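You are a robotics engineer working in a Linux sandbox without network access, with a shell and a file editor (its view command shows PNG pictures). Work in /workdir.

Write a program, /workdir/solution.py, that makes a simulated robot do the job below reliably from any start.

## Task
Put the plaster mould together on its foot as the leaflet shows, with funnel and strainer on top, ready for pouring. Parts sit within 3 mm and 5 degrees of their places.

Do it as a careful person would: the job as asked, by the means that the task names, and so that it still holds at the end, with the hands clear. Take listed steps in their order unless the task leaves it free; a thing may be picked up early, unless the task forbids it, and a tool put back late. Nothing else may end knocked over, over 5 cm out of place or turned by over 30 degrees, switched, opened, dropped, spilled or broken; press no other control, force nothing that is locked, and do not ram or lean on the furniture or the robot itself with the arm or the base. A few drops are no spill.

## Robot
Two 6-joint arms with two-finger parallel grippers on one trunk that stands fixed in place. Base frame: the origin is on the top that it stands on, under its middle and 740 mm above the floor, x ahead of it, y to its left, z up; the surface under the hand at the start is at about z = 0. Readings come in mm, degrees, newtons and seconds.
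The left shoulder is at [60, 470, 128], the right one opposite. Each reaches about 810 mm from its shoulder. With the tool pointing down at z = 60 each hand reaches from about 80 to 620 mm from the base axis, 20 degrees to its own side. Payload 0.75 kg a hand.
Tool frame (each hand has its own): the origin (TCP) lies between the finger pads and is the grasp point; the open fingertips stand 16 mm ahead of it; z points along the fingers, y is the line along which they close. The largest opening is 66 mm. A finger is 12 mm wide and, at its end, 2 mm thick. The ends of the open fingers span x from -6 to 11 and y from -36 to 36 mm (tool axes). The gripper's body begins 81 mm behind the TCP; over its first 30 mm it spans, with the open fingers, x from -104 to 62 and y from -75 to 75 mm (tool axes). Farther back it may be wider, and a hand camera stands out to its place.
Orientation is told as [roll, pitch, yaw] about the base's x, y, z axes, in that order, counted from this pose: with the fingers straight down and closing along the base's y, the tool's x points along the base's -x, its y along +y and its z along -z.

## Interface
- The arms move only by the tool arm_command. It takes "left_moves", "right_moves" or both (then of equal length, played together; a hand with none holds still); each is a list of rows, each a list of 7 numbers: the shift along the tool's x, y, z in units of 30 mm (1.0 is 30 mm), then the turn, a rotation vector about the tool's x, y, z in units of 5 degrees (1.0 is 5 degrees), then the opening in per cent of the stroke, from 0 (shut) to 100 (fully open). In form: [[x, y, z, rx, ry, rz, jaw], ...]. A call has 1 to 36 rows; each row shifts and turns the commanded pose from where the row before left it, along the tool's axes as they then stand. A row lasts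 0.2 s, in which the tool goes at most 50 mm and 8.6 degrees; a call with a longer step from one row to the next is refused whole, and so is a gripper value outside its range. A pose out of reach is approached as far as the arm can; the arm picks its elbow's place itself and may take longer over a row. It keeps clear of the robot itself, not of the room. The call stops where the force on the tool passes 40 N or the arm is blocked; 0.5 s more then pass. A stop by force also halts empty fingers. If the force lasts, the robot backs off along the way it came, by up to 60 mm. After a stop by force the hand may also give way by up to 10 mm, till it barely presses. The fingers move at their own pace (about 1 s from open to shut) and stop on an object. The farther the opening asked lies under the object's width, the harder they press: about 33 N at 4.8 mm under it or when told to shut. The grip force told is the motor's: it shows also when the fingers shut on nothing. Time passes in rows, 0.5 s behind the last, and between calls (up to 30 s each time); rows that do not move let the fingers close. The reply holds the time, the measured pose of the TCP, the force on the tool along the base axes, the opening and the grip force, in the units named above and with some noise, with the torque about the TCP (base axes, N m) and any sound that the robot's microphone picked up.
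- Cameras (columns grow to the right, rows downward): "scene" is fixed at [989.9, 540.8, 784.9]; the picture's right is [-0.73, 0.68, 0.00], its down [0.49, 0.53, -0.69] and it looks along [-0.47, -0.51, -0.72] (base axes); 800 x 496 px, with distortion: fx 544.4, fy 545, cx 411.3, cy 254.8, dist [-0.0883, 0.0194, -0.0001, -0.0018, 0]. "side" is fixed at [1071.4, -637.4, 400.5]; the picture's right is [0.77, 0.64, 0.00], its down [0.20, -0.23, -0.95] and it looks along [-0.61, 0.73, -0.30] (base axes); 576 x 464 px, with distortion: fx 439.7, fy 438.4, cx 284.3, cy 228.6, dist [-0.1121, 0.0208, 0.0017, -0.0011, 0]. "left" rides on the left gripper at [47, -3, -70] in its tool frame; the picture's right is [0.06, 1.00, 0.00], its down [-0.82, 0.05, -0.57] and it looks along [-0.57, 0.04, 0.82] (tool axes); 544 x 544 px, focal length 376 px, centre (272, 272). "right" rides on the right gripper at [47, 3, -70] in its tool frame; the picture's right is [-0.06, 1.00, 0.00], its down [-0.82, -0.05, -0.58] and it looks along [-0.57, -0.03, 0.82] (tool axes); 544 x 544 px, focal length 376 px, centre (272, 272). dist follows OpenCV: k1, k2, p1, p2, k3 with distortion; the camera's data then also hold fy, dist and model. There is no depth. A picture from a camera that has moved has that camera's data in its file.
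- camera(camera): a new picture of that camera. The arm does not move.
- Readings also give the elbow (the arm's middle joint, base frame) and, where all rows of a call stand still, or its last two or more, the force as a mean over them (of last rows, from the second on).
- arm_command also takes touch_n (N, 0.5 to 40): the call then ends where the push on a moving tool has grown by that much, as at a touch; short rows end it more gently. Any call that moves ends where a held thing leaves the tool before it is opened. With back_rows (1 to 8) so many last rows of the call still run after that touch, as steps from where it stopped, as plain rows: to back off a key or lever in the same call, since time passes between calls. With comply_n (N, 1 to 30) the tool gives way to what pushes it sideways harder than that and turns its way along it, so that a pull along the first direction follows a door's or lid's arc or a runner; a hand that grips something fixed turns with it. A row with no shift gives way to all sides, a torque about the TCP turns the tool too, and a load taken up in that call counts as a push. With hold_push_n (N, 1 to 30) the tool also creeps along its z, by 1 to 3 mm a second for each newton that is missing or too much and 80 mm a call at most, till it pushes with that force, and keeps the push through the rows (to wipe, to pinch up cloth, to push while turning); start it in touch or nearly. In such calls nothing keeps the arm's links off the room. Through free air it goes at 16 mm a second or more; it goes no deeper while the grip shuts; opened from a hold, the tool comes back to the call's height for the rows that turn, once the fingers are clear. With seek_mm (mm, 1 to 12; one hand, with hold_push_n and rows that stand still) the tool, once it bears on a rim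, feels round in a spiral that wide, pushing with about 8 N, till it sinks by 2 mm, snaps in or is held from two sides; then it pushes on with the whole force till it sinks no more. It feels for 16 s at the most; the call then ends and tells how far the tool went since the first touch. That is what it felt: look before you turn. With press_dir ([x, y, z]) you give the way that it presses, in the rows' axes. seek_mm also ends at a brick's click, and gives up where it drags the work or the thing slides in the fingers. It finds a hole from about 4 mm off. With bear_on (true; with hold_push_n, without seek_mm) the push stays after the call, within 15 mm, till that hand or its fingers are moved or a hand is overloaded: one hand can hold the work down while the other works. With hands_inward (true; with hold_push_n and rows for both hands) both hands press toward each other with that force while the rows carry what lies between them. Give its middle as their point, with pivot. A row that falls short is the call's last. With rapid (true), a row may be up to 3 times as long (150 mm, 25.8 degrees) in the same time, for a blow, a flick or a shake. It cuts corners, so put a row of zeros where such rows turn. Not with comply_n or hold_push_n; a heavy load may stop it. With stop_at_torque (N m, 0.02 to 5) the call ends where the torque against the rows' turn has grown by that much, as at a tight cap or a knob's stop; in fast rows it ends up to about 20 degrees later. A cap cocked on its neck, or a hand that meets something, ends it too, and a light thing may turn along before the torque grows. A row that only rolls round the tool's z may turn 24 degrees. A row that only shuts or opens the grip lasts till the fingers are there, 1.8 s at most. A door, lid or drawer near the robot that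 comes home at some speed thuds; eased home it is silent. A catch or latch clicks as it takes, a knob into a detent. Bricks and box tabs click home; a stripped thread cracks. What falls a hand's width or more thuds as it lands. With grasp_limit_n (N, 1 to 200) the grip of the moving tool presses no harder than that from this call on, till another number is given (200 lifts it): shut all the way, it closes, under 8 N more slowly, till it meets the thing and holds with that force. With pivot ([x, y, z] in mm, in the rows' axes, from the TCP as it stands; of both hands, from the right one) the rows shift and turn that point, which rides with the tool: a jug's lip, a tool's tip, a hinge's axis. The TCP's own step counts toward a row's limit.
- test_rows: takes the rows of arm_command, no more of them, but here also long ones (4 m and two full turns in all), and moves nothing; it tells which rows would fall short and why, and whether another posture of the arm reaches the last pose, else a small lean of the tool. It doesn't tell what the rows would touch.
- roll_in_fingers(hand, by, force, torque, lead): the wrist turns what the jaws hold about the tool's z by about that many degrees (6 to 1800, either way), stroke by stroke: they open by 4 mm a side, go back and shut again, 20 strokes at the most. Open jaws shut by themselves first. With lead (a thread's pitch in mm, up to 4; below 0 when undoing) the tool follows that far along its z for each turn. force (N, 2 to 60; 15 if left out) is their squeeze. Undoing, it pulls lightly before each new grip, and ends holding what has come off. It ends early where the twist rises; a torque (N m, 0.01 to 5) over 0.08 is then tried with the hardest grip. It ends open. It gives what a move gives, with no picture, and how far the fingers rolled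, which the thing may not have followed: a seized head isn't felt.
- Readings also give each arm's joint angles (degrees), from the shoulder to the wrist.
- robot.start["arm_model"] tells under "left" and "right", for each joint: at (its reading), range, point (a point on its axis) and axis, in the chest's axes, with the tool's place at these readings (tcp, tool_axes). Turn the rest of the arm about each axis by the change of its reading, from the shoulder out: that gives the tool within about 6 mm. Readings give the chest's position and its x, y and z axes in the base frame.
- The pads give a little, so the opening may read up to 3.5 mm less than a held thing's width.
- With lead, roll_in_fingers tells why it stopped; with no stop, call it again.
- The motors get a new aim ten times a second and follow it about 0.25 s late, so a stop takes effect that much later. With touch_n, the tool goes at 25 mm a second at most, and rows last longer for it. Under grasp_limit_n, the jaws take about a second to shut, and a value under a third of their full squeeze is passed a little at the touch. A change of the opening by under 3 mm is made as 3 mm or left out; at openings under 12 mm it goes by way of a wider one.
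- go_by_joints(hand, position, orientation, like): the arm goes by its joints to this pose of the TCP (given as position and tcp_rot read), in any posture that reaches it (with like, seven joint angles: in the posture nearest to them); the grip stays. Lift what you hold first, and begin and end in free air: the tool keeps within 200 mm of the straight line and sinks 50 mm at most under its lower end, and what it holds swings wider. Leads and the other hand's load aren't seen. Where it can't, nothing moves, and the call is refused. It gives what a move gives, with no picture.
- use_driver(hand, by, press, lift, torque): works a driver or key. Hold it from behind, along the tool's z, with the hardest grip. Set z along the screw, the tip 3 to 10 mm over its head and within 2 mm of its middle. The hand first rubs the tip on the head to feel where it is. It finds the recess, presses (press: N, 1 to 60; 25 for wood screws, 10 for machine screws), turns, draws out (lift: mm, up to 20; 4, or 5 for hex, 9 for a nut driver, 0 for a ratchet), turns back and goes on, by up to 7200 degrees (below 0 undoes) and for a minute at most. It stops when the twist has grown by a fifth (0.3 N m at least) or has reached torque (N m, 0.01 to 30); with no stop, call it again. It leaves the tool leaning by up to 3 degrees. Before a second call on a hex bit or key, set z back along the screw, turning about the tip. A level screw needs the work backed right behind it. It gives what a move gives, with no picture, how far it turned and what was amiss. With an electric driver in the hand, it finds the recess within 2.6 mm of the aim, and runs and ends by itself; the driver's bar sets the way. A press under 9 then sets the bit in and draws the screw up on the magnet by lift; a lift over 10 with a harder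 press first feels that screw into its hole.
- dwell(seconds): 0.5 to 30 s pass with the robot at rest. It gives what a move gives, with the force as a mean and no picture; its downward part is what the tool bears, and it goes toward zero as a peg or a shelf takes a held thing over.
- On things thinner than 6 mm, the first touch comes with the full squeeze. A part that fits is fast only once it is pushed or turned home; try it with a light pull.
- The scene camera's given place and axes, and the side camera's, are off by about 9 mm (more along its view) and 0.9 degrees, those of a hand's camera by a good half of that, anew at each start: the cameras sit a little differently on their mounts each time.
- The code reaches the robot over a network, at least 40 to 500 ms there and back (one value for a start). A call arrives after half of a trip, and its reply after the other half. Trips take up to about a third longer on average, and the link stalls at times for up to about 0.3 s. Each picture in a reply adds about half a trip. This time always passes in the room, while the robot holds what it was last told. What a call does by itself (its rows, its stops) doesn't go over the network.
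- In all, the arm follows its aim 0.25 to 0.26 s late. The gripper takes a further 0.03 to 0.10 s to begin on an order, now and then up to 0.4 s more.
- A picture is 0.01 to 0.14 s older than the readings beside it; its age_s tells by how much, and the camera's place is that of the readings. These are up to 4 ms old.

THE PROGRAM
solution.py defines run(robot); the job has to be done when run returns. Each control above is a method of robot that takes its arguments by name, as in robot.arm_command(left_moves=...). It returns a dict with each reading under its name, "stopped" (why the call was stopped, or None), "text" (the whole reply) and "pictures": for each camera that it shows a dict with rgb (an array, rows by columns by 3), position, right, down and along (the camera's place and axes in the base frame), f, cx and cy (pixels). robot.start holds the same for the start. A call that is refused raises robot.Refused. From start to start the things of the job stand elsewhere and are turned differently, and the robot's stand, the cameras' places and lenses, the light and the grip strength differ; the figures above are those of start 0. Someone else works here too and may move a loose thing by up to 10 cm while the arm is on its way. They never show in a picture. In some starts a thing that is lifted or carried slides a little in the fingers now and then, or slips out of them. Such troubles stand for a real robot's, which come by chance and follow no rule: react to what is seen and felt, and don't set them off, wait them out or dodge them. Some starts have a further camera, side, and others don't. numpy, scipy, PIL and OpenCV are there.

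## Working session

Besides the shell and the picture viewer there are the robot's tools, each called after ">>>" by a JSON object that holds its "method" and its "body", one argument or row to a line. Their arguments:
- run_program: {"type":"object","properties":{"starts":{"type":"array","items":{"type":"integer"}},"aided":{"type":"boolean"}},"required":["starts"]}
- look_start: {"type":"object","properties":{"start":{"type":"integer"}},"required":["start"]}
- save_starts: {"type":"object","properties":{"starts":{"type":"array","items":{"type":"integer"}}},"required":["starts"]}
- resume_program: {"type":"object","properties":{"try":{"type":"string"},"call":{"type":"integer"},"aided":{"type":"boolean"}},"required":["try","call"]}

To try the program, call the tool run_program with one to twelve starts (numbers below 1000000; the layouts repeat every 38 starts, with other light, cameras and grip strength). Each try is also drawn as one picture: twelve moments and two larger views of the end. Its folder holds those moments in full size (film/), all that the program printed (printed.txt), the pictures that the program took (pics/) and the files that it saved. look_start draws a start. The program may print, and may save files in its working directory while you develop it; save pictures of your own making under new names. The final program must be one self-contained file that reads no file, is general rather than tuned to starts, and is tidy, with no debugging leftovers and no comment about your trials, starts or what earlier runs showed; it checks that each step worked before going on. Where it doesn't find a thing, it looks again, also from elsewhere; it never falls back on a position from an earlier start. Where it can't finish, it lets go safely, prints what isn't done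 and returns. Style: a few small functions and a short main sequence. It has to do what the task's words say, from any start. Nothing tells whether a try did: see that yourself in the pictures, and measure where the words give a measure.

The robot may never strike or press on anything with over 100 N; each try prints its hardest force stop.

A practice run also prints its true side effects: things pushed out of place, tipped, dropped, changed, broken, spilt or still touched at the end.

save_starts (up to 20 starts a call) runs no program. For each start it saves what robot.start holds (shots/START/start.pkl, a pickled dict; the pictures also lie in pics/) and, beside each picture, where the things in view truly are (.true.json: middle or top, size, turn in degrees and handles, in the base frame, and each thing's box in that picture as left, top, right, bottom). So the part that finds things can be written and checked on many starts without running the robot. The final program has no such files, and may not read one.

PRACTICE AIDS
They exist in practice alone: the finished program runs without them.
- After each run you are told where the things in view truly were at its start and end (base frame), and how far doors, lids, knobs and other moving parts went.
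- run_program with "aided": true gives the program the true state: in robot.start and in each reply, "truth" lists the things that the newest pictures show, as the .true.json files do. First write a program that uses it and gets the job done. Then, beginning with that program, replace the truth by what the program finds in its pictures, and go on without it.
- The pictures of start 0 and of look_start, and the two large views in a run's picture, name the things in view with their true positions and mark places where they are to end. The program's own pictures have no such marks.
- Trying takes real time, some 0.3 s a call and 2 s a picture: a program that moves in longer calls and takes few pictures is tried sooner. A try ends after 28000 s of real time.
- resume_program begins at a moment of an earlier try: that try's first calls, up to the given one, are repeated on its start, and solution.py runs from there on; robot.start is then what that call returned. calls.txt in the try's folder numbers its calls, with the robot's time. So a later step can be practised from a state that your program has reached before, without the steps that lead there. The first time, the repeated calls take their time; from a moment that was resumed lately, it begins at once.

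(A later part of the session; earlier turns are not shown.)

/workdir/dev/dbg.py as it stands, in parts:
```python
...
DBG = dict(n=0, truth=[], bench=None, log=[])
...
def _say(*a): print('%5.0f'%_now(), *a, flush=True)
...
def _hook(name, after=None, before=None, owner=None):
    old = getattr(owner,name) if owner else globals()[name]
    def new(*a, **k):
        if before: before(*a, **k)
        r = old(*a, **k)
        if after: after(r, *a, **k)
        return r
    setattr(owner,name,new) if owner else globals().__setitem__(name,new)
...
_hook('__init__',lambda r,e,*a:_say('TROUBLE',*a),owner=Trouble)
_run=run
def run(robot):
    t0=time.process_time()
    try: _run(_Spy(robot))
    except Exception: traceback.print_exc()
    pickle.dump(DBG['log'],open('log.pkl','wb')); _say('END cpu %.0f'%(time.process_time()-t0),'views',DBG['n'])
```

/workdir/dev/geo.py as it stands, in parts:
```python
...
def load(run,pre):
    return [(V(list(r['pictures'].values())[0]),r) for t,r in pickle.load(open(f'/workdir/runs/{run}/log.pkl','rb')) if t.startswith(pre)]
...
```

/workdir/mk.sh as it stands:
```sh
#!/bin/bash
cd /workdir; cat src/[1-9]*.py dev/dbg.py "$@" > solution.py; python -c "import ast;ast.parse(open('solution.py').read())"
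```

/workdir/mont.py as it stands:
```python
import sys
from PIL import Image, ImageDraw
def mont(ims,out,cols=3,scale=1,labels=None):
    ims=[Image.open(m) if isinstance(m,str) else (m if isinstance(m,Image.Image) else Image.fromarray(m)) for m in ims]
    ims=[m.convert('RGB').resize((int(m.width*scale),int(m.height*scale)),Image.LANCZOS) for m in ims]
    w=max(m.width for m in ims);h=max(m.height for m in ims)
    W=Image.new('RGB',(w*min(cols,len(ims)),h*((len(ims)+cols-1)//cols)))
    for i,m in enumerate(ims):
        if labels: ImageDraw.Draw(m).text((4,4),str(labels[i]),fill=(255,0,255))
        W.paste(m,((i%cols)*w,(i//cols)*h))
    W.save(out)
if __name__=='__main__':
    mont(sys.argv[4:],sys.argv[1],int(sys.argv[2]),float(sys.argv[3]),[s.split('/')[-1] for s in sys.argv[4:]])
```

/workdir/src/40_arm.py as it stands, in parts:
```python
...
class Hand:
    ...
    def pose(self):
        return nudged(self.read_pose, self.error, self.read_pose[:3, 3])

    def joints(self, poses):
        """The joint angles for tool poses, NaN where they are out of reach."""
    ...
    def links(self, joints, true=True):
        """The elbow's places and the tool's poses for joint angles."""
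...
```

View /workdir/runs/011_start10/film.png

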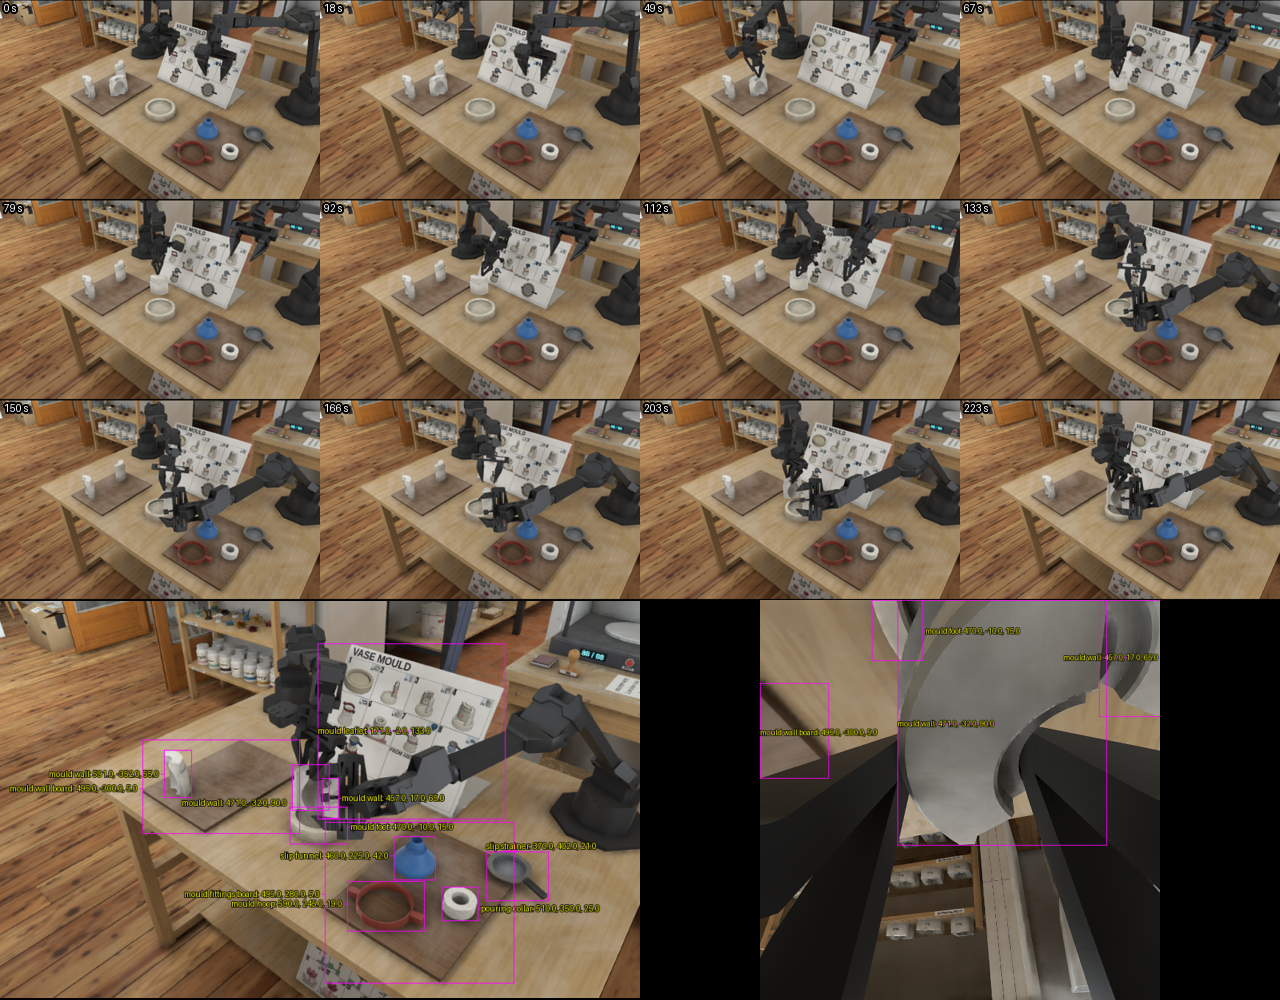

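```bash
cd /workdir && R=runs/011_start10; python mont.py v/a.png 3 0.6 $R/d012* $R/d015* $R/d019* $R/d020* $R/d021* $R/d026* $R/d028* $R/d029* $R/d030*; tail -22 $R/calls.txt | cut -c1-250
```

```text
80 189.2 s arm_command
81 191.1 s arm_command
82 191.3 s camera
83 193.7 s arm_command
84 194.0 s camera
85 202.6 s arm_command
86 204.4 s arm_command
87 205.8 s arm_command
88 206.1 s camera
89 208.6 s arm_command
90 210.0 s arm_command
91 210.2 s camera
92 212.0 s arm_command
93 213.4 s arm_command
94 214.8 s arm_command
95 216.2 s arm_command
96 216.4 s camera
97 218.3 s arm_command
98 219.6 s arm_command
99 221.2 s arm_command
100 222.6 s arm_command
101 222.8 s camera
```

View /workdir/v/a.png

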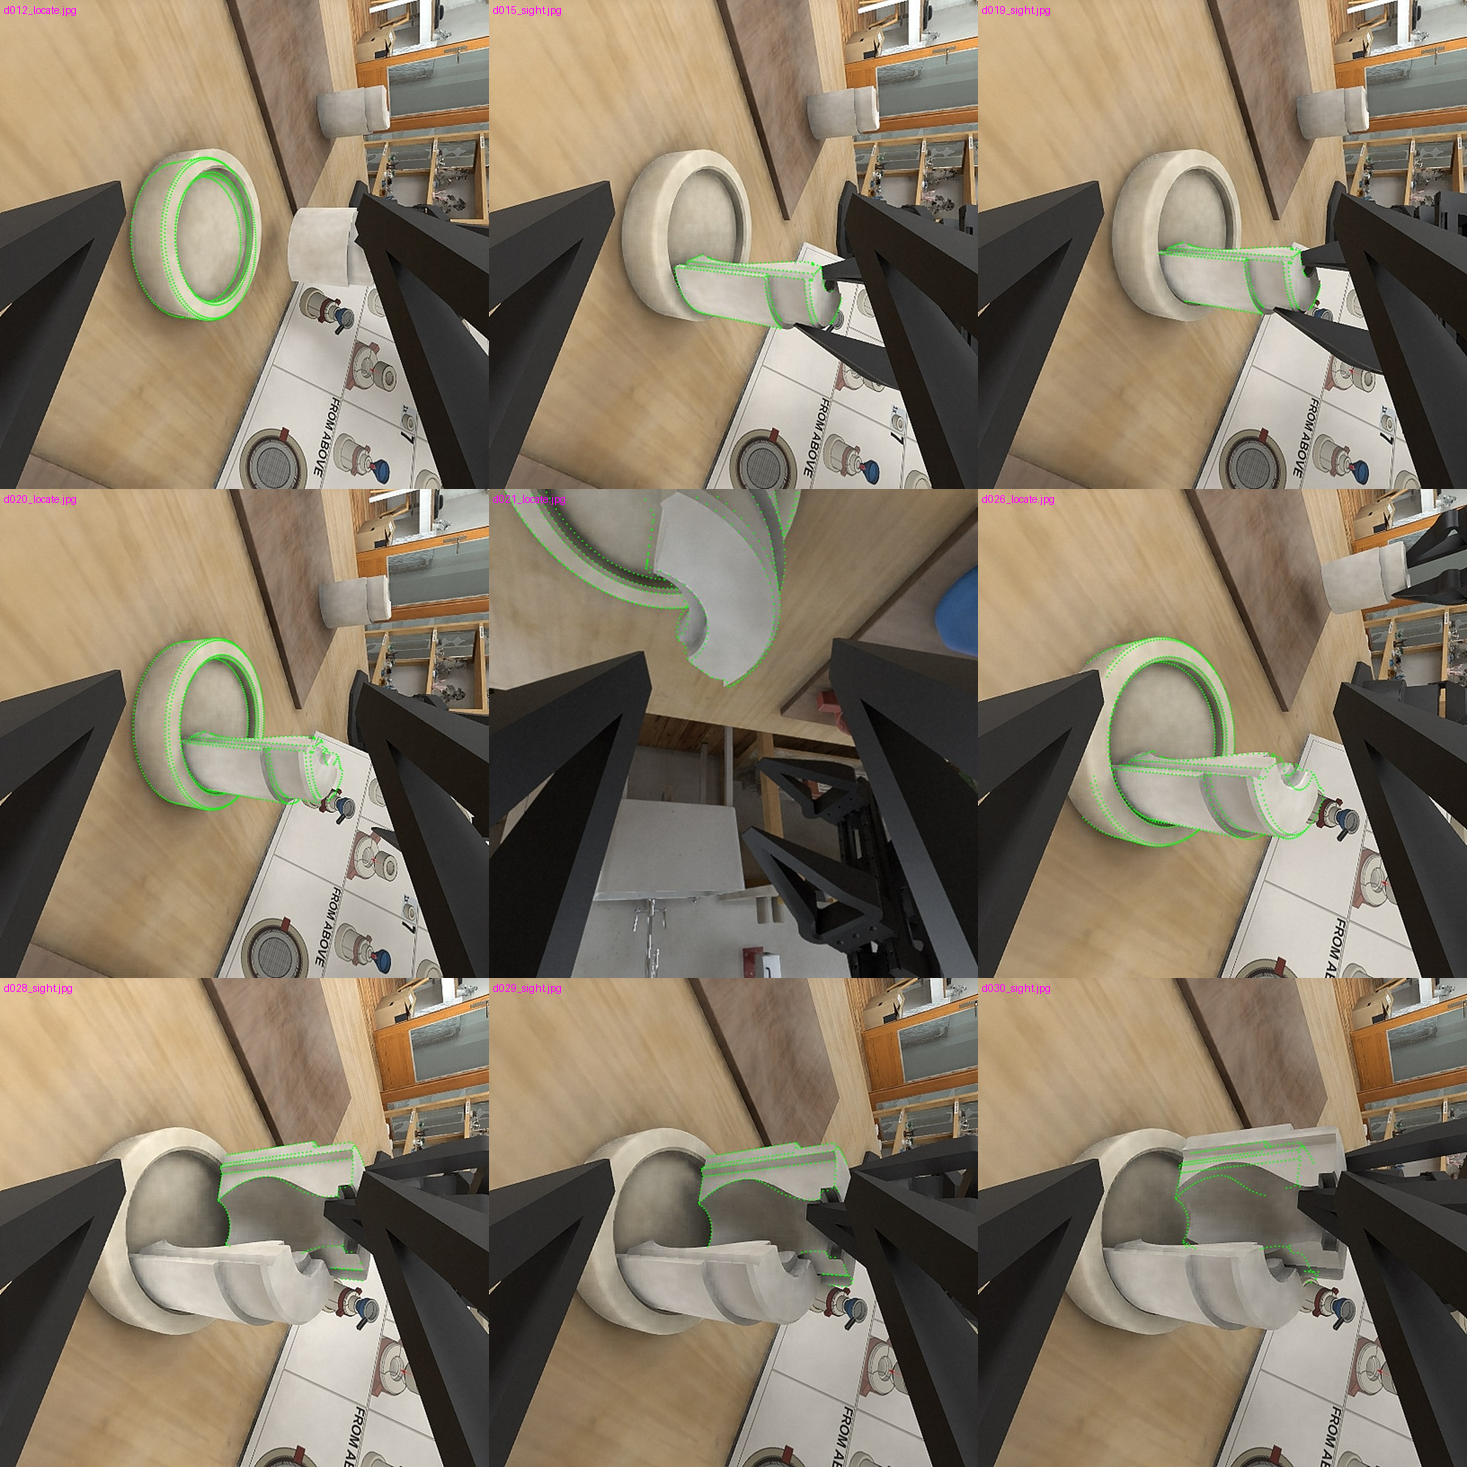

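```bash
cd /workdir && python - <<'E'
s=open('dev/dbg.py').read()
s=s.replace("_run=run\n","""def _follow(r,h,path,**k):
    q=np.array(h.reading[h.side+'_joint angles']); e=h.pose[:3,3]-h.links(path[-1])[1][:3,3]
    DBG['moves'].append(dict(call=DBG['calls'],side=h.side,path=path,q0=DBG['q0'],got=h.joints(h.pose),q=q,aim=h.aim,read=h.read_pose,trim=h.trim,error=h.error,F=h.reading[h.side+'_contact_force'],load=h.load and h.load.shape.name))
    if DBG.get('verbose'): _say('      mv',DBG['calls'],h.side[0],len(path),'dq',path[-1]-DBG['q0'],'miss q',h.joints(h.pose)-path[-1],'xyz',e,'q',path[-1])
DBG['moves']=[]; DBG['verbose']=0
_hook('follow',_follow,lambda h,*a,**k: DBG.update(q0=h.joints(h.pose)),owner=Hand)
_run=run
""").replace("pickle.dump(DBG['log'],open('log.pkl','wb'));","pickle.dump(DBG['log'],open('log.pkl','wb')); pickle.dump(DBG['moves'],open('moves.pkl','wb'));")
open('dev/dbg.py','w').write(s)
E
echo "DBG['verbose']=1" > dev/verbose.py; ./mk.sh dev/verbose.py
```

```text
(no output)
```

>>> {"method": "run_program", "body": {
  "starts": [10],
  "aided": true
}}

```text
start 10: the program ran to its end; ended at 485 s after 241 calls; force stops 0; side effects: none; picture: runs/012_start10/film.png
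truly, at the start (base frame, mm): mould foot middle [470.0, -10.0, 15.0], turned 90.0 degrees; mould wall middle [591.0, -352.0, 55.0], turned 105.0 degrees; mould wall middle [497.0, -249.0, 55.0], turned -170.0 degrees; mould wall middle [394.0, -347.0, 55.0], turned 50.0 degrees; mould hoop middle [590.0, 245.0, 19.0], turned 100.0 degrees; pouring collar middle [510.0, 350.0, 25.0], turned 90.0 degrees; slip funnel middle [460.0, 225.0, 42.0], turned 180.0 degrees; slip strainer middle [370.0, 402.0, 21.0], turned 66.0 degrees; mould leaflet middle [171.0, -2.0, 133.0], turned 88.0 degrees; mould fittings board middle [495.0, 280.0, 5.0], turned 90.0 degrees; mould wall board middle [495.0, -300.0, 5.0], turned 90.0 degrees
truly, at the end (base frame, mm): mould foot middle [470.0, -10.0, 15.0], turned 90.0 degrees; mould wall middle [357.0, -108.0, 45.0], turned -58.0 degrees; mould wall middle [457.0, 14.0, 65.0], turned 56.0 degrees; mould wall middle [457.0, -35.0, 65.0], turned 178.0 degrees; mould hoop middle [472.0, -10.0, 95.0], turned 91.0 degrees; pouring collar middle [510.0, 350.0, 25.0], turned 90.0 degrees; slip funnel middle [460.0, 225.0, 42.0], turned 180.0 degrees; slip strainer middle [370.0, 402.0, 21.0], turned 66.0 degrees; mould fittings board middle [495.0, 280.0, 5.0], turned 90.0 degrees; mould wall board middle [495.0, -300.0, 5.0], turned 90.0 degrees; mould leaflet middle [171.0, -2.0, 133.0], turned 88.0 degrees
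0.1  0.7 -0.6  0.4  0.8 -0.3] xyz [-0.4  0.7 -4.2] q [ -37.3   38.    52.9  -21.9   77.6 -124.6]
  467       mv 232 l 3 dq [ 0.1 -0.7  0.6 -0.4 -0.8  0.3] miss q [-0.1  0.6 -1.4  0.6  1.2 -1. ] xyz [0.6 0.3 0.7] q [ -37.3   38.    52.9  -21.9   77.6 -124.6]
  467  sight 61 hoop 0.81 moved [-0.9 -0.1 -0.3  0.1  0.2 -0.4] est-true [ 1.2  2.3 -0.3] yaw -0.0 truetilt 1
  467    at [  0.1   0.5 114.7] yaw 90.0 tilt 1.0 w 13.5 trim [-1.  -0.8  7.8] F [3.2, -3.0, -4.0]
  471       mv 234 l 13 dq [ 0.1 -0.3  6.8 -1.1 -6.8  2.8] miss q [ 0.2 -0.9 -1.2  0.3  0.9 -0.7] xyz [ 2.9  0.9 15. ] q [ -37.3   38.4   58.3  -22.4   72.  -122.8]
  471  sight 62 hoop 0.76 moved [-2.   0.1  0.3 -0.3  0.4  1.4] est-true [0.4 2.1 1.3] yaw 2.8 truetilt 0
  471    at [  1.5   1.  100.3] yaw 91.8 tilt 0.9 w 13.5 trim [-1.  -0.8  7.8] F [1.7, -2.1, 2.1]
  475  jaw left 28 -> 27.4
  477       mv 237 l 8 dq [ 1.4 -2.8 -3.2  0.3  6.  -1. ] miss q [-0.1  0.6 -2.  -0.1  1.7 -0.5] xyz [-0.4 -1.3  5.2] q [ -35.7   34.7   54.1  -21.9   78.9 -124.3]
  477  locate 63 left [ -0.5 -23.9  -6.9   5.1  -4.    1.3] [0.62, 0.58, 0.41, 0.36]
  477  locate 64 right [ 3.2 -5.7  4.8 -1.2 -2.5  3.6] [0.53, 0.6, 0.47, 0.18]
  477   built wall [ 1.3  1.9 18.5] yaw 118.8 tilt 0.9 0.63 est-true [-0.5  1.1 -1.1] yaw 2.8 truetilt 0
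  477   built wall [ 0.1  2.2 20. ] yaw -118.1 tilt 0.9 0.62 est-true [ 1.6  1.  -0.3] yaw 3.9 truetilt 0
  477   built hoop [ 2.4  0.2 97.5] yaw 91.5 tilt 0.2 0.27 est-true [ 0.4  0.2 11.5] yaw 0.5 truetilt 0
  477 PLAN collar seat left cost 1.18 grip [-0.4 -1.5 32.4] lean 24 goal [473.6 -22.5 103.5] yaw -120.0 tilt 0.0 call 239
  484       mv 240 l 20 dq [ 14.1 -10.3  33.4  40.4  -6.1  24.3] miss q [ 0.  -0.6 -1.  -0.8  0.9  0.4] xyz [ 1.5 -2.8  8.7] q [ -21.7   25.    85.4   18.4   74.5 -100.5]
  484  sight 65 collar 0.22 moved [-0. -0. -0. -0. -0. -0.] est-true [ -9.7  18.7 -10.5] yaw 0.0 truetilt 0
  484 TROUBLE the collar is not where it was
Traceback (most recent call last):
  File "solution.py", line 1261, in run
    try: _run(_Spy(robot))
         ~~~~^^^^^^^^^^^^^
  File "solution.py", line 1187, in run
    install(bench, shape, azimuth)
    ~~~~~~~^^^^^^^^^^^^^^^^^^^^^^^
  File "solution.py", line 1165, in install
    take(bench, hand, thing, route.grip)
    ~~~~^^^^^^^^^^^^^^^^^^^^^^^^^^^^^^^^
  File "solution.py", line 1081, in take
    raise Trouble(f"the {thing.shape.name} is not where it was")
<run_path>.Trouble: the collar is not where it was
  484 END cpu 26 views 65
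```

```bash
cd /workdir; sed -n '/PLAN wall seat/,$p' runs/012_start10/printed.txt | cut -c1-210 | head -120
```

```text
   80 PLAN wall seat right cost 0.81 grip [30.6 -0.  90.9] lean 27 goal [473.4 -22.1  20. ] yaw 120.0 tilt 0.0 call 28
   93       mv 30 r 58 dq [ 12.8  11.7 -16.2 -23.9  18.6 194.1] miss q [ 0.2 -0.4  0.1 -0.1  0.1  0.1] xyz [-0.8  0.1  2.8] q [ 60.9  32.4  64.1 -21.1  97.  120.3]
   93  sight 8 wall 0.78 moved [ 0.7 -6.6 -0.3 -2.2  0.1 -0.3] est-true [0.2 1.9 2.3] yaw -2.0 truetilt 0
   95       mv 32 r 5 dq [-0.9  0.9  2.6 -0.9 -1.4  0.1] miss q [ 0.  -0.2  0.2 -0.  -0.5  0.3] xyz [0.4 0.7 0.4] q [ 60.2  33.   66.8 -22.2  95.6 120.5]
   95  sight 9 wall 0.74 moved [ 0.2  0.9 -0.2  0.   0.  -0.1] est-true [0.4 2.8 2. ] yaw -2.1 truetilt 0
   98       mv 34 r 5 dq [-1.3  0.1  4.8 -0.1 -4.5  0.5] miss q [-0.1 -0.2  0.3  0.1 -0.4  0.1] xyz [ 0.6 -0.4 -0.3] q [ 58.9  32.9  71.7 -22.3  90.6 121.3]
   98  sight 10 wall 0.69 moved [ 0.   0.6 -0.3 -0.  -0.1 -0.1] est-true [0.4 3.4 1.7] yaw -2.2 truetilt 0
  101  jaw right 0 -> 31.0
  103       mv 37 r 5 dq [ 0.  -1.2 -2.8 -0.   3.7 -1.5] miss q [-0.   0.   0.5  0.1 -0.2  0.2] xyz [-0.8 -1.3 -2.9] q [ 58.8  31.5  69.7 -22.4  93.5 119.9]
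  103  sight 11 wall 0.79 moved [ 0.5 -0.9  0.1 -0.1  0.3  2.3] est-true [0.9 4.  1.9] yaw -2.0 truetilt 1
  103 PLAN wall seat right cost 0.81 grip [30.1 -0.8 88.5] lean 27 goal [473.4 -22.1  20. ] yaw 120.0 tilt 0.0 call 38
  124       mv 41 l 93 dq [  21.2   67.   -50.6  -94.7    8.1 -299.9] miss q [-0.   0.5 -0.5  0.2  0.2 -0. ] xyz [ 0.2 -0.4 -2.5] q [ -18.4   52.5   44.3  -68.8   76.9 -159.7]
  124  locate 12 left [-2.5 -7.8 -7.3  0.7 -4.2  1. ] [0.44]
  132       mv 43 r 34 dq [ -2.7  13.4 -28.1  11.6 -23.4 -89.8] miss q [-0.   0.4 -0.2  0.1  0.2  0.1] xyz [-0.1 -0.1 -4. ] q [ 56.   44.9  42.2 -10.8  69.9  30.3]
  134       mv 44 r 3 dq [ 0.  -0.4  0.2 -0.1 -0.2 -0.1] miss q [-0.   0.3  0.6  0.2 -0.2  0. ] xyz [-0.9 -0.5 -7.1] q [ 56.   44.9  42.2 -10.8  69.9  30.3]
  135       mv 45 r 3 dq [ 0.  -0.3 -0.6 -0.2  0.2 -0. ] miss q [ 0.1  0.3 -0.5 -0.   1.1 -0.1] xyz [-1.4 -1.5 -1.5] q [ 56.   44.9  42.2 -10.8  69.9  30.3]
  137       mv 46 r 3 dq [-0.1 -0.3  0.5  0.  -1.1  0.1] miss q [ 0.   0.3 -1.7  0.2  1.6 -0.2] xyz [-0.5  0.1  5.3] q [ 56.   44.9  42.2 -10.8  69.9  30.3]
  138       mv 47 r 3 dq [-0.  -0.3  1.7 -0.2 -1.6  0.2] miss q [-0.1  0.4 -1.9  0.3  1.6 -0.3] xyz [ 0.9 -0.4  6.2] q [ 56.   44.9  42.2 -10.8  69.9  30.3]
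  138  sight 13 wall 0.83 moved [ 0.3  2.6  4.7 -1.7 -2.3  2.8] est-true [3.2 7.2 3.9] yaw 1.6 truetilt 1
  138    at [-13.5  32.2  56.3] yaw 122.6 tilt 2.7 w 31.0 trim [-0.2  0.6 -1.7] F [0.9, 2.0, -1.1]
  141       mv 49 r 6 dq [-3.2 -4.1 10.9  2.5 -6.8  0.7] miss q [ 0.2  0.4 -0.3  0.2 -0.3  0. ] xyz [-0.9  2.9 -2.3] q [52.7 41.1 51.2 -8.1 64.7 30.7]
  142       mv 50 r 3 dq [-0.2 -0.4  0.3 -0.2  0.3 -0. ] miss q [-0.   0.1  0.2  0.2 -0.1 -0.2] xyz [-0.4 -0.2 -2.5] q [52.7 41.1 51.2 -8.1 64.7 30.7]
  144       mv 51 r 3 dq [ 0.  -0.1 -0.2 -0.2  0.1  0.2] miss q [-0.2  0.2 -0.3  0.1  0.9 -0.3] xyz [ 0.6 -3.  -0.9] q [52.7 41.1 51.2 -8.1 64.7 30.7]
  146       mv 52 r 3 dq [ 0.2 -0.2  0.3 -0.1 -0.9  0.3] miss q [-0.1  0.1 -0.6  0.2  0.6 -0.1] xyz [ 0.8 -0.4  2.3] q [52.7 41.1 51.2 -8.1 64.7 30.7]
  146  sight 14 wall 0.85 moved [-3.3 -6.8 -3.7  2.4  1.8  0.5] est-true [-0.8  0.4  0.7] yaw 1.4 truetilt 3
  146    at [-8.7  2.9 33.2] yaw 120.4 tilt 3.1 w 31.0 trim [-0.2  1.   0.2] F [10.5, 12.8, 1.6]
  148       mv 54 r 4 dq [ 1.5  3.4 -6.2 -3.5  3.9  1.3] miss q [ 0.1  0.6 -0.4 -0.   0.5  0.2] xyz [-0.9  0.2 -4.3] q [ 54.1  44.6  44.3 -11.4  69.2  31.9]
  150       mv 55 r 3 dq [-0.1 -0.6  0.4  0.  -0.5 -0.2] miss q [-0.2  0.6 -1.4  0.3  1.  -0.1] xyz [ 1.6 -0.2  0.6] q [ 54.1  44.6  44.3 -11.4  69.2  31.9]
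  151       mv 56 r 3 dq [ 0.2 -0.6  1.4 -0.3 -1.   0.1] miss q [ 0.1  0.6 -1.3  0.   1.2 -0.1] xyz [-0.8  1.   0.9] q [ 54.1  44.6  44.3 -11.4  69.2  31.9]
  152       mv 57 r 3 dq [-0.1 -0.6  1.3 -0.  -1.2  0.1] miss q [-0.1  0.6 -1.4  0.1  1.  -0.2] xyz [ 1.5 -0.2  1.1] q [ 54.1  44.6  44.3 -11.4  69.2  31.9]
  152  sight 15 wall 0.85 moved [-0.8 -0.6  0.2  0.  -0.1 -0.1] est-true [-1.6 -0.3  0.3] yaw 1.7 truetilt 0
  152    at [-4.2  7.  37.3] yaw 119.7 tilt 0.2 w 31.0 trim [-1.   0.6  1.1] F [9.2, 14.0, 0.2]
  155       mv 59 r 3 dq [-0.8 -1.4  3.2  0.3 -2.2 -0.7] miss q [ 0.1  1.1 -1.2 -0.1  0.9  0.1] xyz [ 0.  1. -5.] q [ 53.2  43.8  46.2 -11.   68.1  31.1]
  156       mv 60 r 3 dq [-0.1 -1.1  1.2  0.1 -0.9 -0.1] miss q [-0.   0.7 -1.   0.3  1.  -0. ] xyz [-0.6  0.  -2.2] q [ 53.2  43.8  46.2 -11.   68.1  31.1]
  157       mv 61 r 3 dq [ 0.  -0.7  1.  -0.3 -1.   0. ] miss q [ 0.   0.6 -0.9  0.2  1.  -0.2] xyz [-0.6  0.1 -1.7] q [ 53.2  43.8  46.2 -11.   68.1  31.1]
  159       mv 62 r 3 dq [-0.  -0.6  0.9 -0.2 -1.   0.2] miss q [ 0.   0.6 -1.5  0.2  1.7 -0.4] xyz [-0.9 -0.3  1.4] q [ 53.2  43.8  46.2 -11.   68.1  31.1]
  159  sight 16 wall 0.86 moved [ 0.2 -0.5 -0.3 -0.1 -0.   0.1] est-true [-0.8 -0.3  0.2] yaw 1.1 truetilt 1
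  159    at [-1.6 -1.3 35.3] yaw 120.1 tilt 0.8 w 31.0 trim [0.1 0.1 5.3] F [8.0, 12.3, -1.1]
  161       mv 64 r 3 dq [ 0.  -0.5  1.4 -0.2 -1.6  0.5] miss q [ 0.   0.5 -1.3  0.1  1.6 -0.4] xyz [-0.7 -0.7  1.6] q [ 53.2  43.8  46.1 -11.   68.1  31.1]
  162       mv 65 r 3 dq [-0.  -0.5  1.3 -0.1 -1.6  0.4] miss q [-0.1  0.4 -1.4  0.3  1.6 -0.6] xyz [-0.4 -0.8  2.1] q [ 53.2  43.8  46.1 -11.   68.1  31.1]
  164       mv 66 r 3 dq [ 0.1 -0.4  1.4 -0.3 -1.6  0.6] miss q [-0.   0.5 -1.6  0.2  1.5 -0.6] xyz [-0.1 -0.   3. ] q [ 53.2  43.8  46.1 -11.   68.1  31.1]
  165       mv 67 r 3 dq [ 0.  -0.5  1.6 -0.2 -1.5  0.6] miss q [ 0.   0.4 -1.2  0.1  0.9 -0.2] xyz [0.1 1.1 2.9] q [ 53.2  43.8  46.1 -11.   68.1  31.1]
  165  sight 17 wall 0.87 moved [ 0.1  0.4 -0.6  0.1  0.   0.1] est-true [-1.5 -0.7  0.3] yaw 1.1 truetilt 0
  165    at [ 0.   1.9 36.3] yaw 120.1 tilt 0.1 w 31.0 trim [0.7 0.4 0. ] F [12.0, 16.2, 1.7]
  167       mv 69 r 3 dq [-0.  -0.4  1.1 -0.2 -0.7  0.3] miss q [ 0.   0.3 -0.5  0.2  0.2 -0.3] xyz [ 0.1  0.9 -0.9] q [ 53.2  43.8  46.  -11.1  68.3  31.2]
  167  sight 18 wall 0.88 moved [-0.  -0.   0.8 -0.  -0.  -0. ] est-true [-0.7 -0.3 -0.1] yaw 1.2 truetilt 0
  167    at [-0.2  1.2 33.9] yaw 120.2 tilt 0.1 w 31.0 trim [ 0.6 -0.1  0.5] F [12.6, 18.4, 0.7]
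  170       mv 71 r 8 dq [-0.  -0.2  3.4 -0.4 -3.2  0.9] miss q [-0.2  0.  -0.5  0.3  0.4 -0.6] xyz [ 0.9 -0.3  2.1] q [ 53.2  43.9  48.9 -11.3  65.3  31.8]
  170  sight 19 wall 0.86 moved [0.5 0.3 0.3 0.1 0.  0.2] est-true [-0.4 -0.2  0.4] yaw 1.5 truetilt 0
  170    at [ 1.3  0.5 20.3] yaw 120.5 tilt 0.2 w 31.0 trim [ 0.6 -0.1  0.5] F [13.0, 16.1, 2.4]
  174  jaw right 45 -> 45.0
  176       mv 74 r 8 dq [ 1.  -5.4  2.  -0.1  3.5  0.4] miss q [-0.1  0.3 -0.5  0.   0.3 -0.2] xyz [ 1.4 -0.4 -0.4] q [ 54.   38.5  50.5 -10.9  69.2  31.3]
  176  locate 20 left [ -7.  -19.7 -15.2   4.6  -1.4   1.7] [0.71, 0.85]
  176  locate 21 right [-1.6 -2.8  1.2  0.4 -1.9  0.2] [0.9, 0.65]
  176   built wall [ 1.2  0.4 20.4] yaw 120.5 tilt 0.2 0.78 est-true [-0.5 -0.1  0.4] yaw 1.5 truetilt 0
  176 PLAN wall seat right cost 2.83 grip [29.1  9.5 90.9] lean 27 goal [473.4 -22.8  20. ] yaw -120.0 tilt 0.0 call 76
  189       mv 78 r 46 dq [-30.4 -16.1  31.    5.3  35.2 135.6] miss q [-0.2 -0.2 -0.4  0.4 -0.1 -0.5] xyz [1.4 0.9 2.4] q [ 23.5  22.7  81.   -5.6 104.6 166.8]
  189  sight 22 wall 0.82 moved [-0.6  1.7  8.8  0.7  0.3 -0.1] est-true [-3.8  7.5  4.5] yaw -1.4 truetilt 0
  191       mv 80 r 4 dq [-0.2 -0.9  3.3  0.2 -1.8  0.2] miss q [-0.1 -0.3 -0.4  0.3 -0.1 -0.2] xyz [2.  1.  2.8] q [ 23.1  21.6  84.   -5.  102.7 166.5]
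  193       mv 81 r 3 dq [ 0.1  0.3  0.4 -0.3  0.1  0.2] miss q [-0.1  0.1 -0.1  0.3 -0.1 -0.2] xyz [ 0.5  0.5 -0.3] q [ 23.1  21.6  84.   -5.  102.7 166.5]
  193  sight 23 wall 0.81 moved [ 0.  -0.3  0.2  0.  -0.  -0. ] est-true [-3.8  7.2  4.7] yaw -1.5 truetilt 0
  195       mv 83 r 5 dq [-0.3 -0.9  6.4 -0.4 -5.4  0.3] miss q [-0.3 -0.6 -0.1  0.4 -0.2 -0.5] xyz [1.1 0.4 3.4] q [ 22.7  20.8  90.2  -5.1  97.3 166.6]
  196       mv 84 r 3 dq [ 0.3  0.6  0.1 -0.4  0.2  0.5] miss q [-0.3 -0.2  0.4  0.4 -0.3 -0.5] xyz [-0.7 -0.5 -1. ] q [ 22.7  20.8  90.2  -5.1  97.3 166.6]
  196  sight 24 wall 0.78 moved [ 0.1 -0.1 -0.1 -0.1 -0.  -0.1] est-true [-3.7  7.   4.5] yaw -1.6 truetilt 0
  199  jaw right 0 -> 31.4
  201       mv 87 r 5 dq [-0.  -1.6 -2.6 -0.1  4.2 -0.4] miss q [-0.3 -0.2  0.8  0.2 -0.5 -0.2] xyz [-1.5 -1.6 -2.4] q [ 22.6  19.2  88.   -4.9 101.2 166. ]
  201  sight 25 wall 0.76 moved [ 0.  -0.6  0.6  0.5  0.2 -0.1] est-true [-3.3  7.1  4.7] yaw -1.8 truetilt 1
  201 PLAN wall table right cost 4.22 grip [30.  10.5 88.8] lean 27 goal [ 330.4 -120.     0. ] yaw 0.0 tilt 0.0 call 88
  220       mv 91 r 78 dq [  17.3   -0.     2.1   33.8  -36.3 -245.3] miss q [ 0.1 -0.   0.9  0.3 -0.6 -0.5] xyz [-2.5 -0.4 -4. ] q [ 39.6  19.   90.9  29.1  64.4 -79.5]
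  222       mv 92 r 4 dq [-0.1  1.   0.6  0.3 -1.6 -0.8] miss q [-0.2 -0.2  0.5  0.3 -0.2 -0.5] xyz [-0.5 -1.5 -0.6] q [ 39.6  20.   92.4  29.8  62.2 -80.9]
  223       mv 93 r 4 dq [ 0.2  0.6 -0.  -0.1 -0.5  0.1] miss q [ 0.1 -0.3 -0.   0.2  0.   0.3] xyz [-0.4  1.1  3. ] q [ 39.6  20.4  92.8  30.   61.5 -81.3]
  225       mv 94 r 5 dq [-0.1  0.7  0.5  0.  -0.7 -0.7] miss q [ 0.  -0.8  0.1  0.8 -0.3  1. ] xyz [-0.1  2.6  7.6] q [ 39.6  20.8  93.3  30.2  60.8 -81.8]
  228  jaw right 45 -> 44.6
  230       mv 96 r 8 dq [-2.6 -4.  -2.  -1.3  6.4  1. ] miss q [-0.1 -0.4  0.6  0.2 -0.1 -0.5] xyz [-1.3 -1.8 -0. ] q [ 37.   16.   91.2  29.4  67.1 -79.6]
  230 PLAN wall seat right cost 1.91 grip [29.1  9.5 90.9] lean 27 goal [473.4 -22.8  20. ] yaw -120.0 tilt 0.0 call 96
  232       mv 97 r 3 dq [ 0.2 -0.2 -0.1 -0.2 -0.1  0.8] miss q [-0.2 -0.4  0.3  0.3 -0.2 -0.5] xyz [ 0.2 -0.6  2.5] q [ 37.   15.4  91.7  29.4  66.8 -79.4]
  232  sight 26 wall 0.81 moved [-4.5  1.7 -3.3 -0.1  0.3  4.7] est-true [-2.9  5.6  4.2] yaw -0.6 truetilt 0
  234       mv 99 r 5 dq [ 1.3  3.3 -0.8  0.6  0.1 -3.8] miss q [-0.2 -0.3  0.7  0.3 -0.2 -0.5] xyz [-1.5 -1.9 -1.2] q [ 38.2  18.3  91.1  30.2  66.7 -83.8]
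  236       mv 100 r 3 dq [ 0.2  0.3 -0.7 -0.3  0.2  0.5] miss q [-0.   0.1  0.3  0.2 -0.2 -0.3] xyz [-0.7 -0.1 -2.1] q [ 38.2  18.3  91.1  30.2  66.7 -83.8]
  236  sight 27 wall 0.79 moved [ 0.1 -0.2  0.3 -0.1  0.   0.1] est-true [-2.7  5.3  4.5] yaw -0.5 truetilt 0
  238       mv 102 r 5 dq [ 1.7  2.3  0.9  0.5 -3.6 -0.3] miss q [ 0.  -0.1 -0.   0.  -0.2 -0.1] xyz [0.6 0.5 1.4] q [ 39.9  20.7  92.3  31.   62.9 -84.3]
  238  sight 28 wall 0.78 moved [ 0.1 -0.3 -0.2 -0.1 -0.  -0.2] est-true [-2.6  5.1  4.3] yaw -0.7 truetilt 0
  240       mv 104 r 3 dq [-0.   0.1  0.1 -0.1  0.1  0.2] miss q [ 0.   0.1  0.1 -0.   0.  -0.2] xyz [-0.6 -0.4 -1.1] q [ 39.9  20.7  92.4  30.9  62.8 -84.2]
  242  jaw right 0 -> 31.5
  244       mv 106 r 5 dq [ 0.  -1.7 -2.4 -1.   3.6  2.3] miss q [ 0.   0.1  0.3 -0.2 -0.  -0.1] xyz [-0.8 -1.3 -2.7] q [ 39.9  19.   90.1  29.9  66.4 -82.1]
  244  sight 29 wall 0.79 moved [ 0.  -1.   0.   0.1  0.1  1.9] est-true [-2.6  5.4  3.7] yaw -0.6 truetilt 0
  244 PLAN wall seat right cost 1.91 grip [28.6 10.3 89.6] lean 27 goal [473.4 -22.8  20. ] yaw -120.0 tilt 0.0 call 107
  247       mv 108 l 7 dq [ -7.3 -20.3  36.8  -8.7 -26.1  13.9] miss q [ 0.1  0.3 -0.1 -0.2 -0.1  0.4] xyz [ 1.5  0.3 -1.9] q [ -25.7   32.6   80.6  -77.3   51.  -145.7]
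  247  locate 30 left [ -9.8 -20.  -12.7   4.2  -1.8   0.6] [0.77, 0.9]
  259       mv 111 r 47 dq [ 13.2  15.  -28.9 -53.8   9.7 153.1] miss q [ 0.3 -0.1  0.3  0.   0.1  0.2] xyz [-2.6  0.8 -1. ] q [ 53.1  34.1  61.5 -24.1  76.1  70.8]
  260       mv 112 r 3 dq [-0.3  0.1 -0.3 -0.  -0.1 -0.2] miss q [-0.1  0.4 -0.1  0.3 -0.  -0. ] xyz [ 0.   0.3 -3.7] q [ 53.1  34.1  61.5 -24.1  76.1  70.8]
  260  sight 31 wall 0.79 moved [ 5.  -1.6 -0.3 -0.2 -0.3  3.6] est-true [2.3 0.7 1. ] yaw 1.6 truetilt 0
  260    at [-14.9 -31.5  39.9] yaw -116.4 tilt 0.3 w 31.5 trim [0.5 0.8 1.8] F [-7.9, -9.2, -1.7]
  263       mv 114 r 5 dq [  1.    7.7 -12.8  -0.2   6.4   2.2] miss q [ 0.1  0.3 -0.1  0.1  0.3 -0.1] xyz [-1.7  0.3 -3. ] q [ 54.   42.2  48.6 -24.   82.4  73.1]
  264       mv 115 r 3 dq [-0.1 -0.3  0.1 -0.1 -0.3  0.1] miss q [-0.   0.3 -0.9  0.1  0.8 -0.4] xyz [0.1 0.1 1.5] q [ 54.   42.2  48.6 -24.   82.4  73.1]
  264  sight 32 wall 0.81 moved [ 0.9 -0.  -0.7  0.4 -2.9 -0.3] est-true [1.4 0.6 0.9] yaw 1.7 truetilt 3
  264    at [-1.8 -8.2 37.6] yaw -120.3 tilt 2.6 w 31.4 trim [1.4 0.6 2.6] F [1.4, 2.6, -3.6]
  266       mv 117 r 4 dq [ -0.7   5.4 -10.    2.3   5.5  -3.3] miss q [ 0.   0.9 -1.4 -0.   1.1 -0.3] xyz [-0.2  0.3 -1.7] q [ 53.3  47.9  37.7 -21.6  88.7  69.3]
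  266  sight 33 wall 0.83 moved [ 0.1 -0.4 -0.  -0.1 -0.2 -0.1] est-true [ 1.8 -0.   0.3] yaw 1.8 truetilt 0
  266    at [-0.6 -1.3 32. ] yaw -120.2 tilt 0.6 w 31.4 trim [1.5 0.4 3.5] F [-14.0, -18.7, -6.1]
  270       mv 119 r 7 dq [-0.1 -1.   4.6  0.2 -4.   1.3] miss q [ 0.   0.7 -1.7  0.   1.  -0.5] xyz [0.8 1.6 2.7] q [ 53.2  47.7  41.  -21.4  85.8  70.3]
  270  sight 34 wall 0.79 moved [ 0.5 -0.6 -0.5  0.4  0.3  0.9] est-true [ 1.5 -0.6  0.2] yaw 3.1 truetilt 0
  270    at [ 0.4  1.  20.3] yaw -118.9 tilt 0.4 w 31.4 trim [1.5 0.4 3.5] F [13.8, 19.0, 3.6]
  273  jaw right 45 -> 45.2
  275       mv 122 r 8 dq [ 1.8 -0.5 -7.  -0.2  7.6 -1.1] miss q [ 0.1  1.  -1.4 -0.2  0.8 -0.5] xyz [ 0.   1.1 -3.1] q [ 55.   47.6  32.7 -21.6  94.   69. ]
  275  locate 35 left [-10.4 -20.3 -12.8   4.4  -1.5   1.6] [0.68, 0.79, 0.81]
  275  locate 36 right [-1.1 -4.8 -0.   0.6 -1.8  1.6] [0.87, 0.43, 0.64]
  275   built wall [ 0.9  1.3 20.4] yaw 119.5 tilt 0.1 0.80 est-true [-0.5  0.   0.4] yaw 1.5 truetilt 0
  275   built wall [ 0.5  1.1 20.3] yaw -120.1 tilt 0.5 0.76 est-true [1.  0.3 0.6] yaw 1.9 truetilt 0
  275 PLAN wall table right cost 21.39 grip [30.6  4.7 89.4] lean 9 goal [ 330.4 -120.     0. ] yaw 0.0 tilt 0.0 call 124
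  286       mv 126 r 37 dq [-47.  -11.7  20.7  29.5  -6.   47.7] miss q [-0.4  0.6 -0.8  0.9  0.5 -0.2] xyz [ 1.3  0.1 -0.9] q [  8.1  37.   52.1   7.7  88.8 116.2]
  286  sight 37 wall 0.83 moved [ 0.5  5.8  6.7  2.2 -0.6  2.1] est-true [-2.8  7.2  1.3] yaw 0.7 truetilt 0
  288       mv 128 r 4 dq [ 0.1 -0.6  3.1  1.3 -3.3 -2.5] miss q [-0.2  0.3 -0.7  0.8  0.5 -0.1] xyz [1.  1.4 1.3] q [  7.9  37.   54.4   9.9  86.  113.5]
  289       mv 129 r 3 dq [ 0.2 -0.3  0.7 -0.8 -0.5  0.1] miss q [-0.2  0.2 -0.5  0.7  0.2 -0.2] xyz [1.2 1.2 1.3] q [  7.9  37.   54.4   9.9  86.  113.5]
  291       mv 130 r 3 dq [ 0.2 -0.2  0.5 -0.7 -0.2  0.2] miss q [-0.2  0.3 -0.5  0.9  0.2 -0.3] xyz [0.9 1.2 0.4] q [  7.9  37.   54.4   9.9  86.  113.5]
  292       mv 131 r 3 dq [ 0.2 -0.3  0.5 -0.9 -0.2  0.3] miss q [-0.2  0.   0.1  0.8 -0.2 -0.5] xyz [ 0.5  0.5 -0.3] q [  7.9  37.   54.4   9.9  86.  113.5]
  292  sight 38 wall 0.81 moved [-0.9 -0.3 -0.4 -0.3  0.9  0. ] est-true [-3.7  6.8  0.9] yaw 0.7 truetilt 0
  294       mv 133 r 5 dq [ 0.8  1.8  1.9 -0.9 -2.7  0.5] miss q [-0.4 -0.1  0.1  0.7 -0.2 -0.4] xyz [ 0.5 -1.   0.2] q [  8.5  38.8  56.4   9.8  83.  113.5]
  294  sight 39 wall 0.72 moved [ 0.8 -1.2  0.2 -0.3 -0.1 -0.1] est-true [-2.9  5.7  1.1] yaw 0.6 truetilt 0
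  298  jaw right 0 -> 30.8
```

```bash
cd /workdir && grep -v ' mv ' runs/012_start10/printed.txt | sed -n '/^  298/,/^  467/p' | cut -c1-170; R=runs/012_start10; python mont.py v/a.png 3 0.55 $R/d05[5-9]* $R/d06[2-5]*
```

```text
  298  jaw right 0 -> 30.8
  299  sight 40 wall 0.73 moved [ 0.3 -0.7  0.2 -0.   0.3 -2.5] est-true [-2.3  6.   1.3] yaw 0.3 truetilt 1
  299 PLAN wall table right cost 21.39 grip [31.3  4.4 88. ] lean 10 goal [ 330.4 -120.     0. ] yaw 0.0 tilt 0.0 call 137
  324  jaw right 45 -> 44.5
  326 PLAN wall table right cost 21.20 grip [30.6  3.6 90. ] lean 0 goal [ 330.4 -120.     0. ] yaw 0.0 tilt 0.0 call 145
  329  sight 41 wall 0.77 moved [-0.6 -2.7 -0.8 -0.3  0.9 -0.3] est-true [-1.4  0.1  2.1] yaw -0.2 truetilt 0
  334  sight 42 wall 0.77 moved [ 0.3  0.3  0.3  0.1 -0.1 -0. ] est-true [-1.1  0.4  2.4] yaw -0.2 truetilt 0
  339  sight 43 wall 0.77 moved [ 0.  -0.1 -0.1  0.  -0.  -0.1] est-true [-1.1  0.3  2.3] yaw -0.3 truetilt 0
  342  jaw right 0 -> 30.6
  344  sight 44 wall 0.81 moved [ 0.7  0.2  0.6  0.1  1.  -0. ] est-true [-0.8  1.5  2.3] yaw -0.3 truetilt 1
  344 PLAN wall table right cost 21.20 grip [29.5  4.2 89.8] lean 1 goal [ 330.4 -120.     0. ] yaw 0.0 tilt 0.0 call 158
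  355  jaw right 45 -> 44.5
  358 PLAN wall table right cost 21.20 grip [30.6  3.6 90. ] lean 0 goal [ 330.4 -120.     0. ] yaw 0.0 tilt 0.0 call 165
  360  sight 45 wall 0.77 moved [-1.1 -0.8  0.4 -0.5  0.8  0. ] est-true [-1.   1.1  2.2] yaw 0.1 truetilt 0
  363  sight 46 wall 0.78 moved [ 0.   0.   0.2  0.   0.  -0. ] est-true [-0.9  1.2  2.4] yaw 0.1 truetilt 0
  366  sight 47 wall 0.75 moved [ 0.   0.1 -0.2  0.1 -0.  -0.1] est-true [-0.9  1.3  2.1] yaw 0.0 truetilt 0
  369  jaw right 0 -> 30.6
  370  sight 48 wall 0.80 moved [0.7 0.4 0.6 0.2 0.8 0.1] est-true [-0.8  1.1  2. ] yaw 0.3 truetilt 1
  370 PLAN wall table right cost 21.20 grip [29.4  3.8 89.4] lean 1 goal [ 330.4 -120.     0. ] yaw 0.0 tilt 0.0 call 175
  382  jaw right 44 -> 44.5
  384 PLAN wall table right cost 21.20 grip [30.6  3.6 90. ] lean 0 goal [ 330.4 -120.     0. ] yaw 0.0 tilt 0.0 call 182
  386  sight 49 wall 0.78 moved [-1.2 -0.8  0.3 -0.3  0.7 -0. ] est-true [-1.4  0.9  2.4] yaw 0.1 truetilt 0
  389  sight 50 wall 0.79 moved [ 0.1  0.2 -0.1  0.1 -0.1 -0. ] est-true [-1.3  1.1  2.4] yaw 0.1 truetilt 0
  392  sight 51 wall 0.74 moved [ 0.2 -0.2 -0.2  0.  -0.1 -0.1] est-true [-1.   1.   2.2] yaw 0.0 truetilt 0
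  395  jaw right 0 -> 30.4
  397  sight 52 wall 0.78 moved [0.4 0.  0.1 0.  0.2 0.5] est-true [-1.1  0.7  1.7] yaw 0.6 truetilt 1
  397 PLAN wall table right cost 21.20 grip [29.3  3.6 89. ] lean 0 goal [ 330.4 -120.     0. ] yaw 0.0 tilt 0.0 call 192
  408  jaw right 44 -> 44.3
  410 PLAN hoop seat left cost 0.95 grip [71.1  0.  19.3] lean 18 goal [473.6 -22.5  86.2] yaw 90.0 tilt 0.0 call 199
  418  sight 53 hoop 0.62 moved [-16.   -4.6   0.8   0.4   0.1   0.4] est-true [-8.1 -5.7 -8. ] yaw 8.6 truetilt 0
  424  sight 54 hoop 0.67 moved [-0.   0.8 -0.5 -1.3  0.1 -1.2] est-true [-8.1 -4.8 -8.5] yaw 7.5 truetilt 0
  426  sight 55 hoop 0.57 moved [-2.1 -2.1  0.7  0.7 -0.1  2. ] est-true [-7.3 -4.8 -7.7] yaw 12.5 truetilt 0
  432  jaw left 0 -> 13.5
  434  sight 56 hoop 0.70 moved [-1.8 -0.3 -0.  -0.2  0.4  0.7] est-true [-8.1 -4.7 -8.6] yaw 3.2 truetilt 1
  434 PLAN hoop seat left cost 0.99 grip [71.1 -0.9 19.7] lean 18 goal [473.6 -22.5  86.2] yaw 90.0 tilt 0.0 call 213
  438  locate 57 right [ 1.2 -4.4  2.8 -0.6 -1.8  1.5] [0.6, 0.67, 0.73]
  448  sight 58 hoop 0.59 moved [13.1  1.2 10.2 -1.2 -1.7 -0.7] est-true [ 0.8 -0.3  0. ] yaw 0.5 truetilt 3
  448    at [ 15.1   1.5 146. ] yaw 89.5 tilt 2.1 w 13.5 trim [-1.2  0.4  1.3] F [8.4, -6.5, -1.5]
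  454  sight 59 hoop 0.82 moved [-1.3  2.7 -0.4 -0.1 -0.6 -1.1] est-true [0.5 1.9 0.2] yaw 0.9 truetilt 1
  454    at [ -1.4   3.  116.2] yaw 88.9 tilt 0.4 w 13.5 trim [-1.  -0.3  3.5] F [-5.4, 3.3, -7.9]
  460  sight 60 hoop 0.81 moved [ 0.3 -0.2 -3.9  3.2  0.2  0.1] est-true [ 1.   1.8 -0.5] yaw 0.0 truetilt 4
  460    at [  0.9   0.3 113.5] yaw 90.0 tilt 3.5 w 13.5 trim [-0.1 -0.3  0.6] F [5.2, -4.4, -0.4]
  467  sight 61 hoop 0.81 moved [-0.9 -0.1 -0.3  0.1  0.2 -0.4] est-true [ 1.2  2.3 -0.3] yaw -0.0 truetilt 1
```

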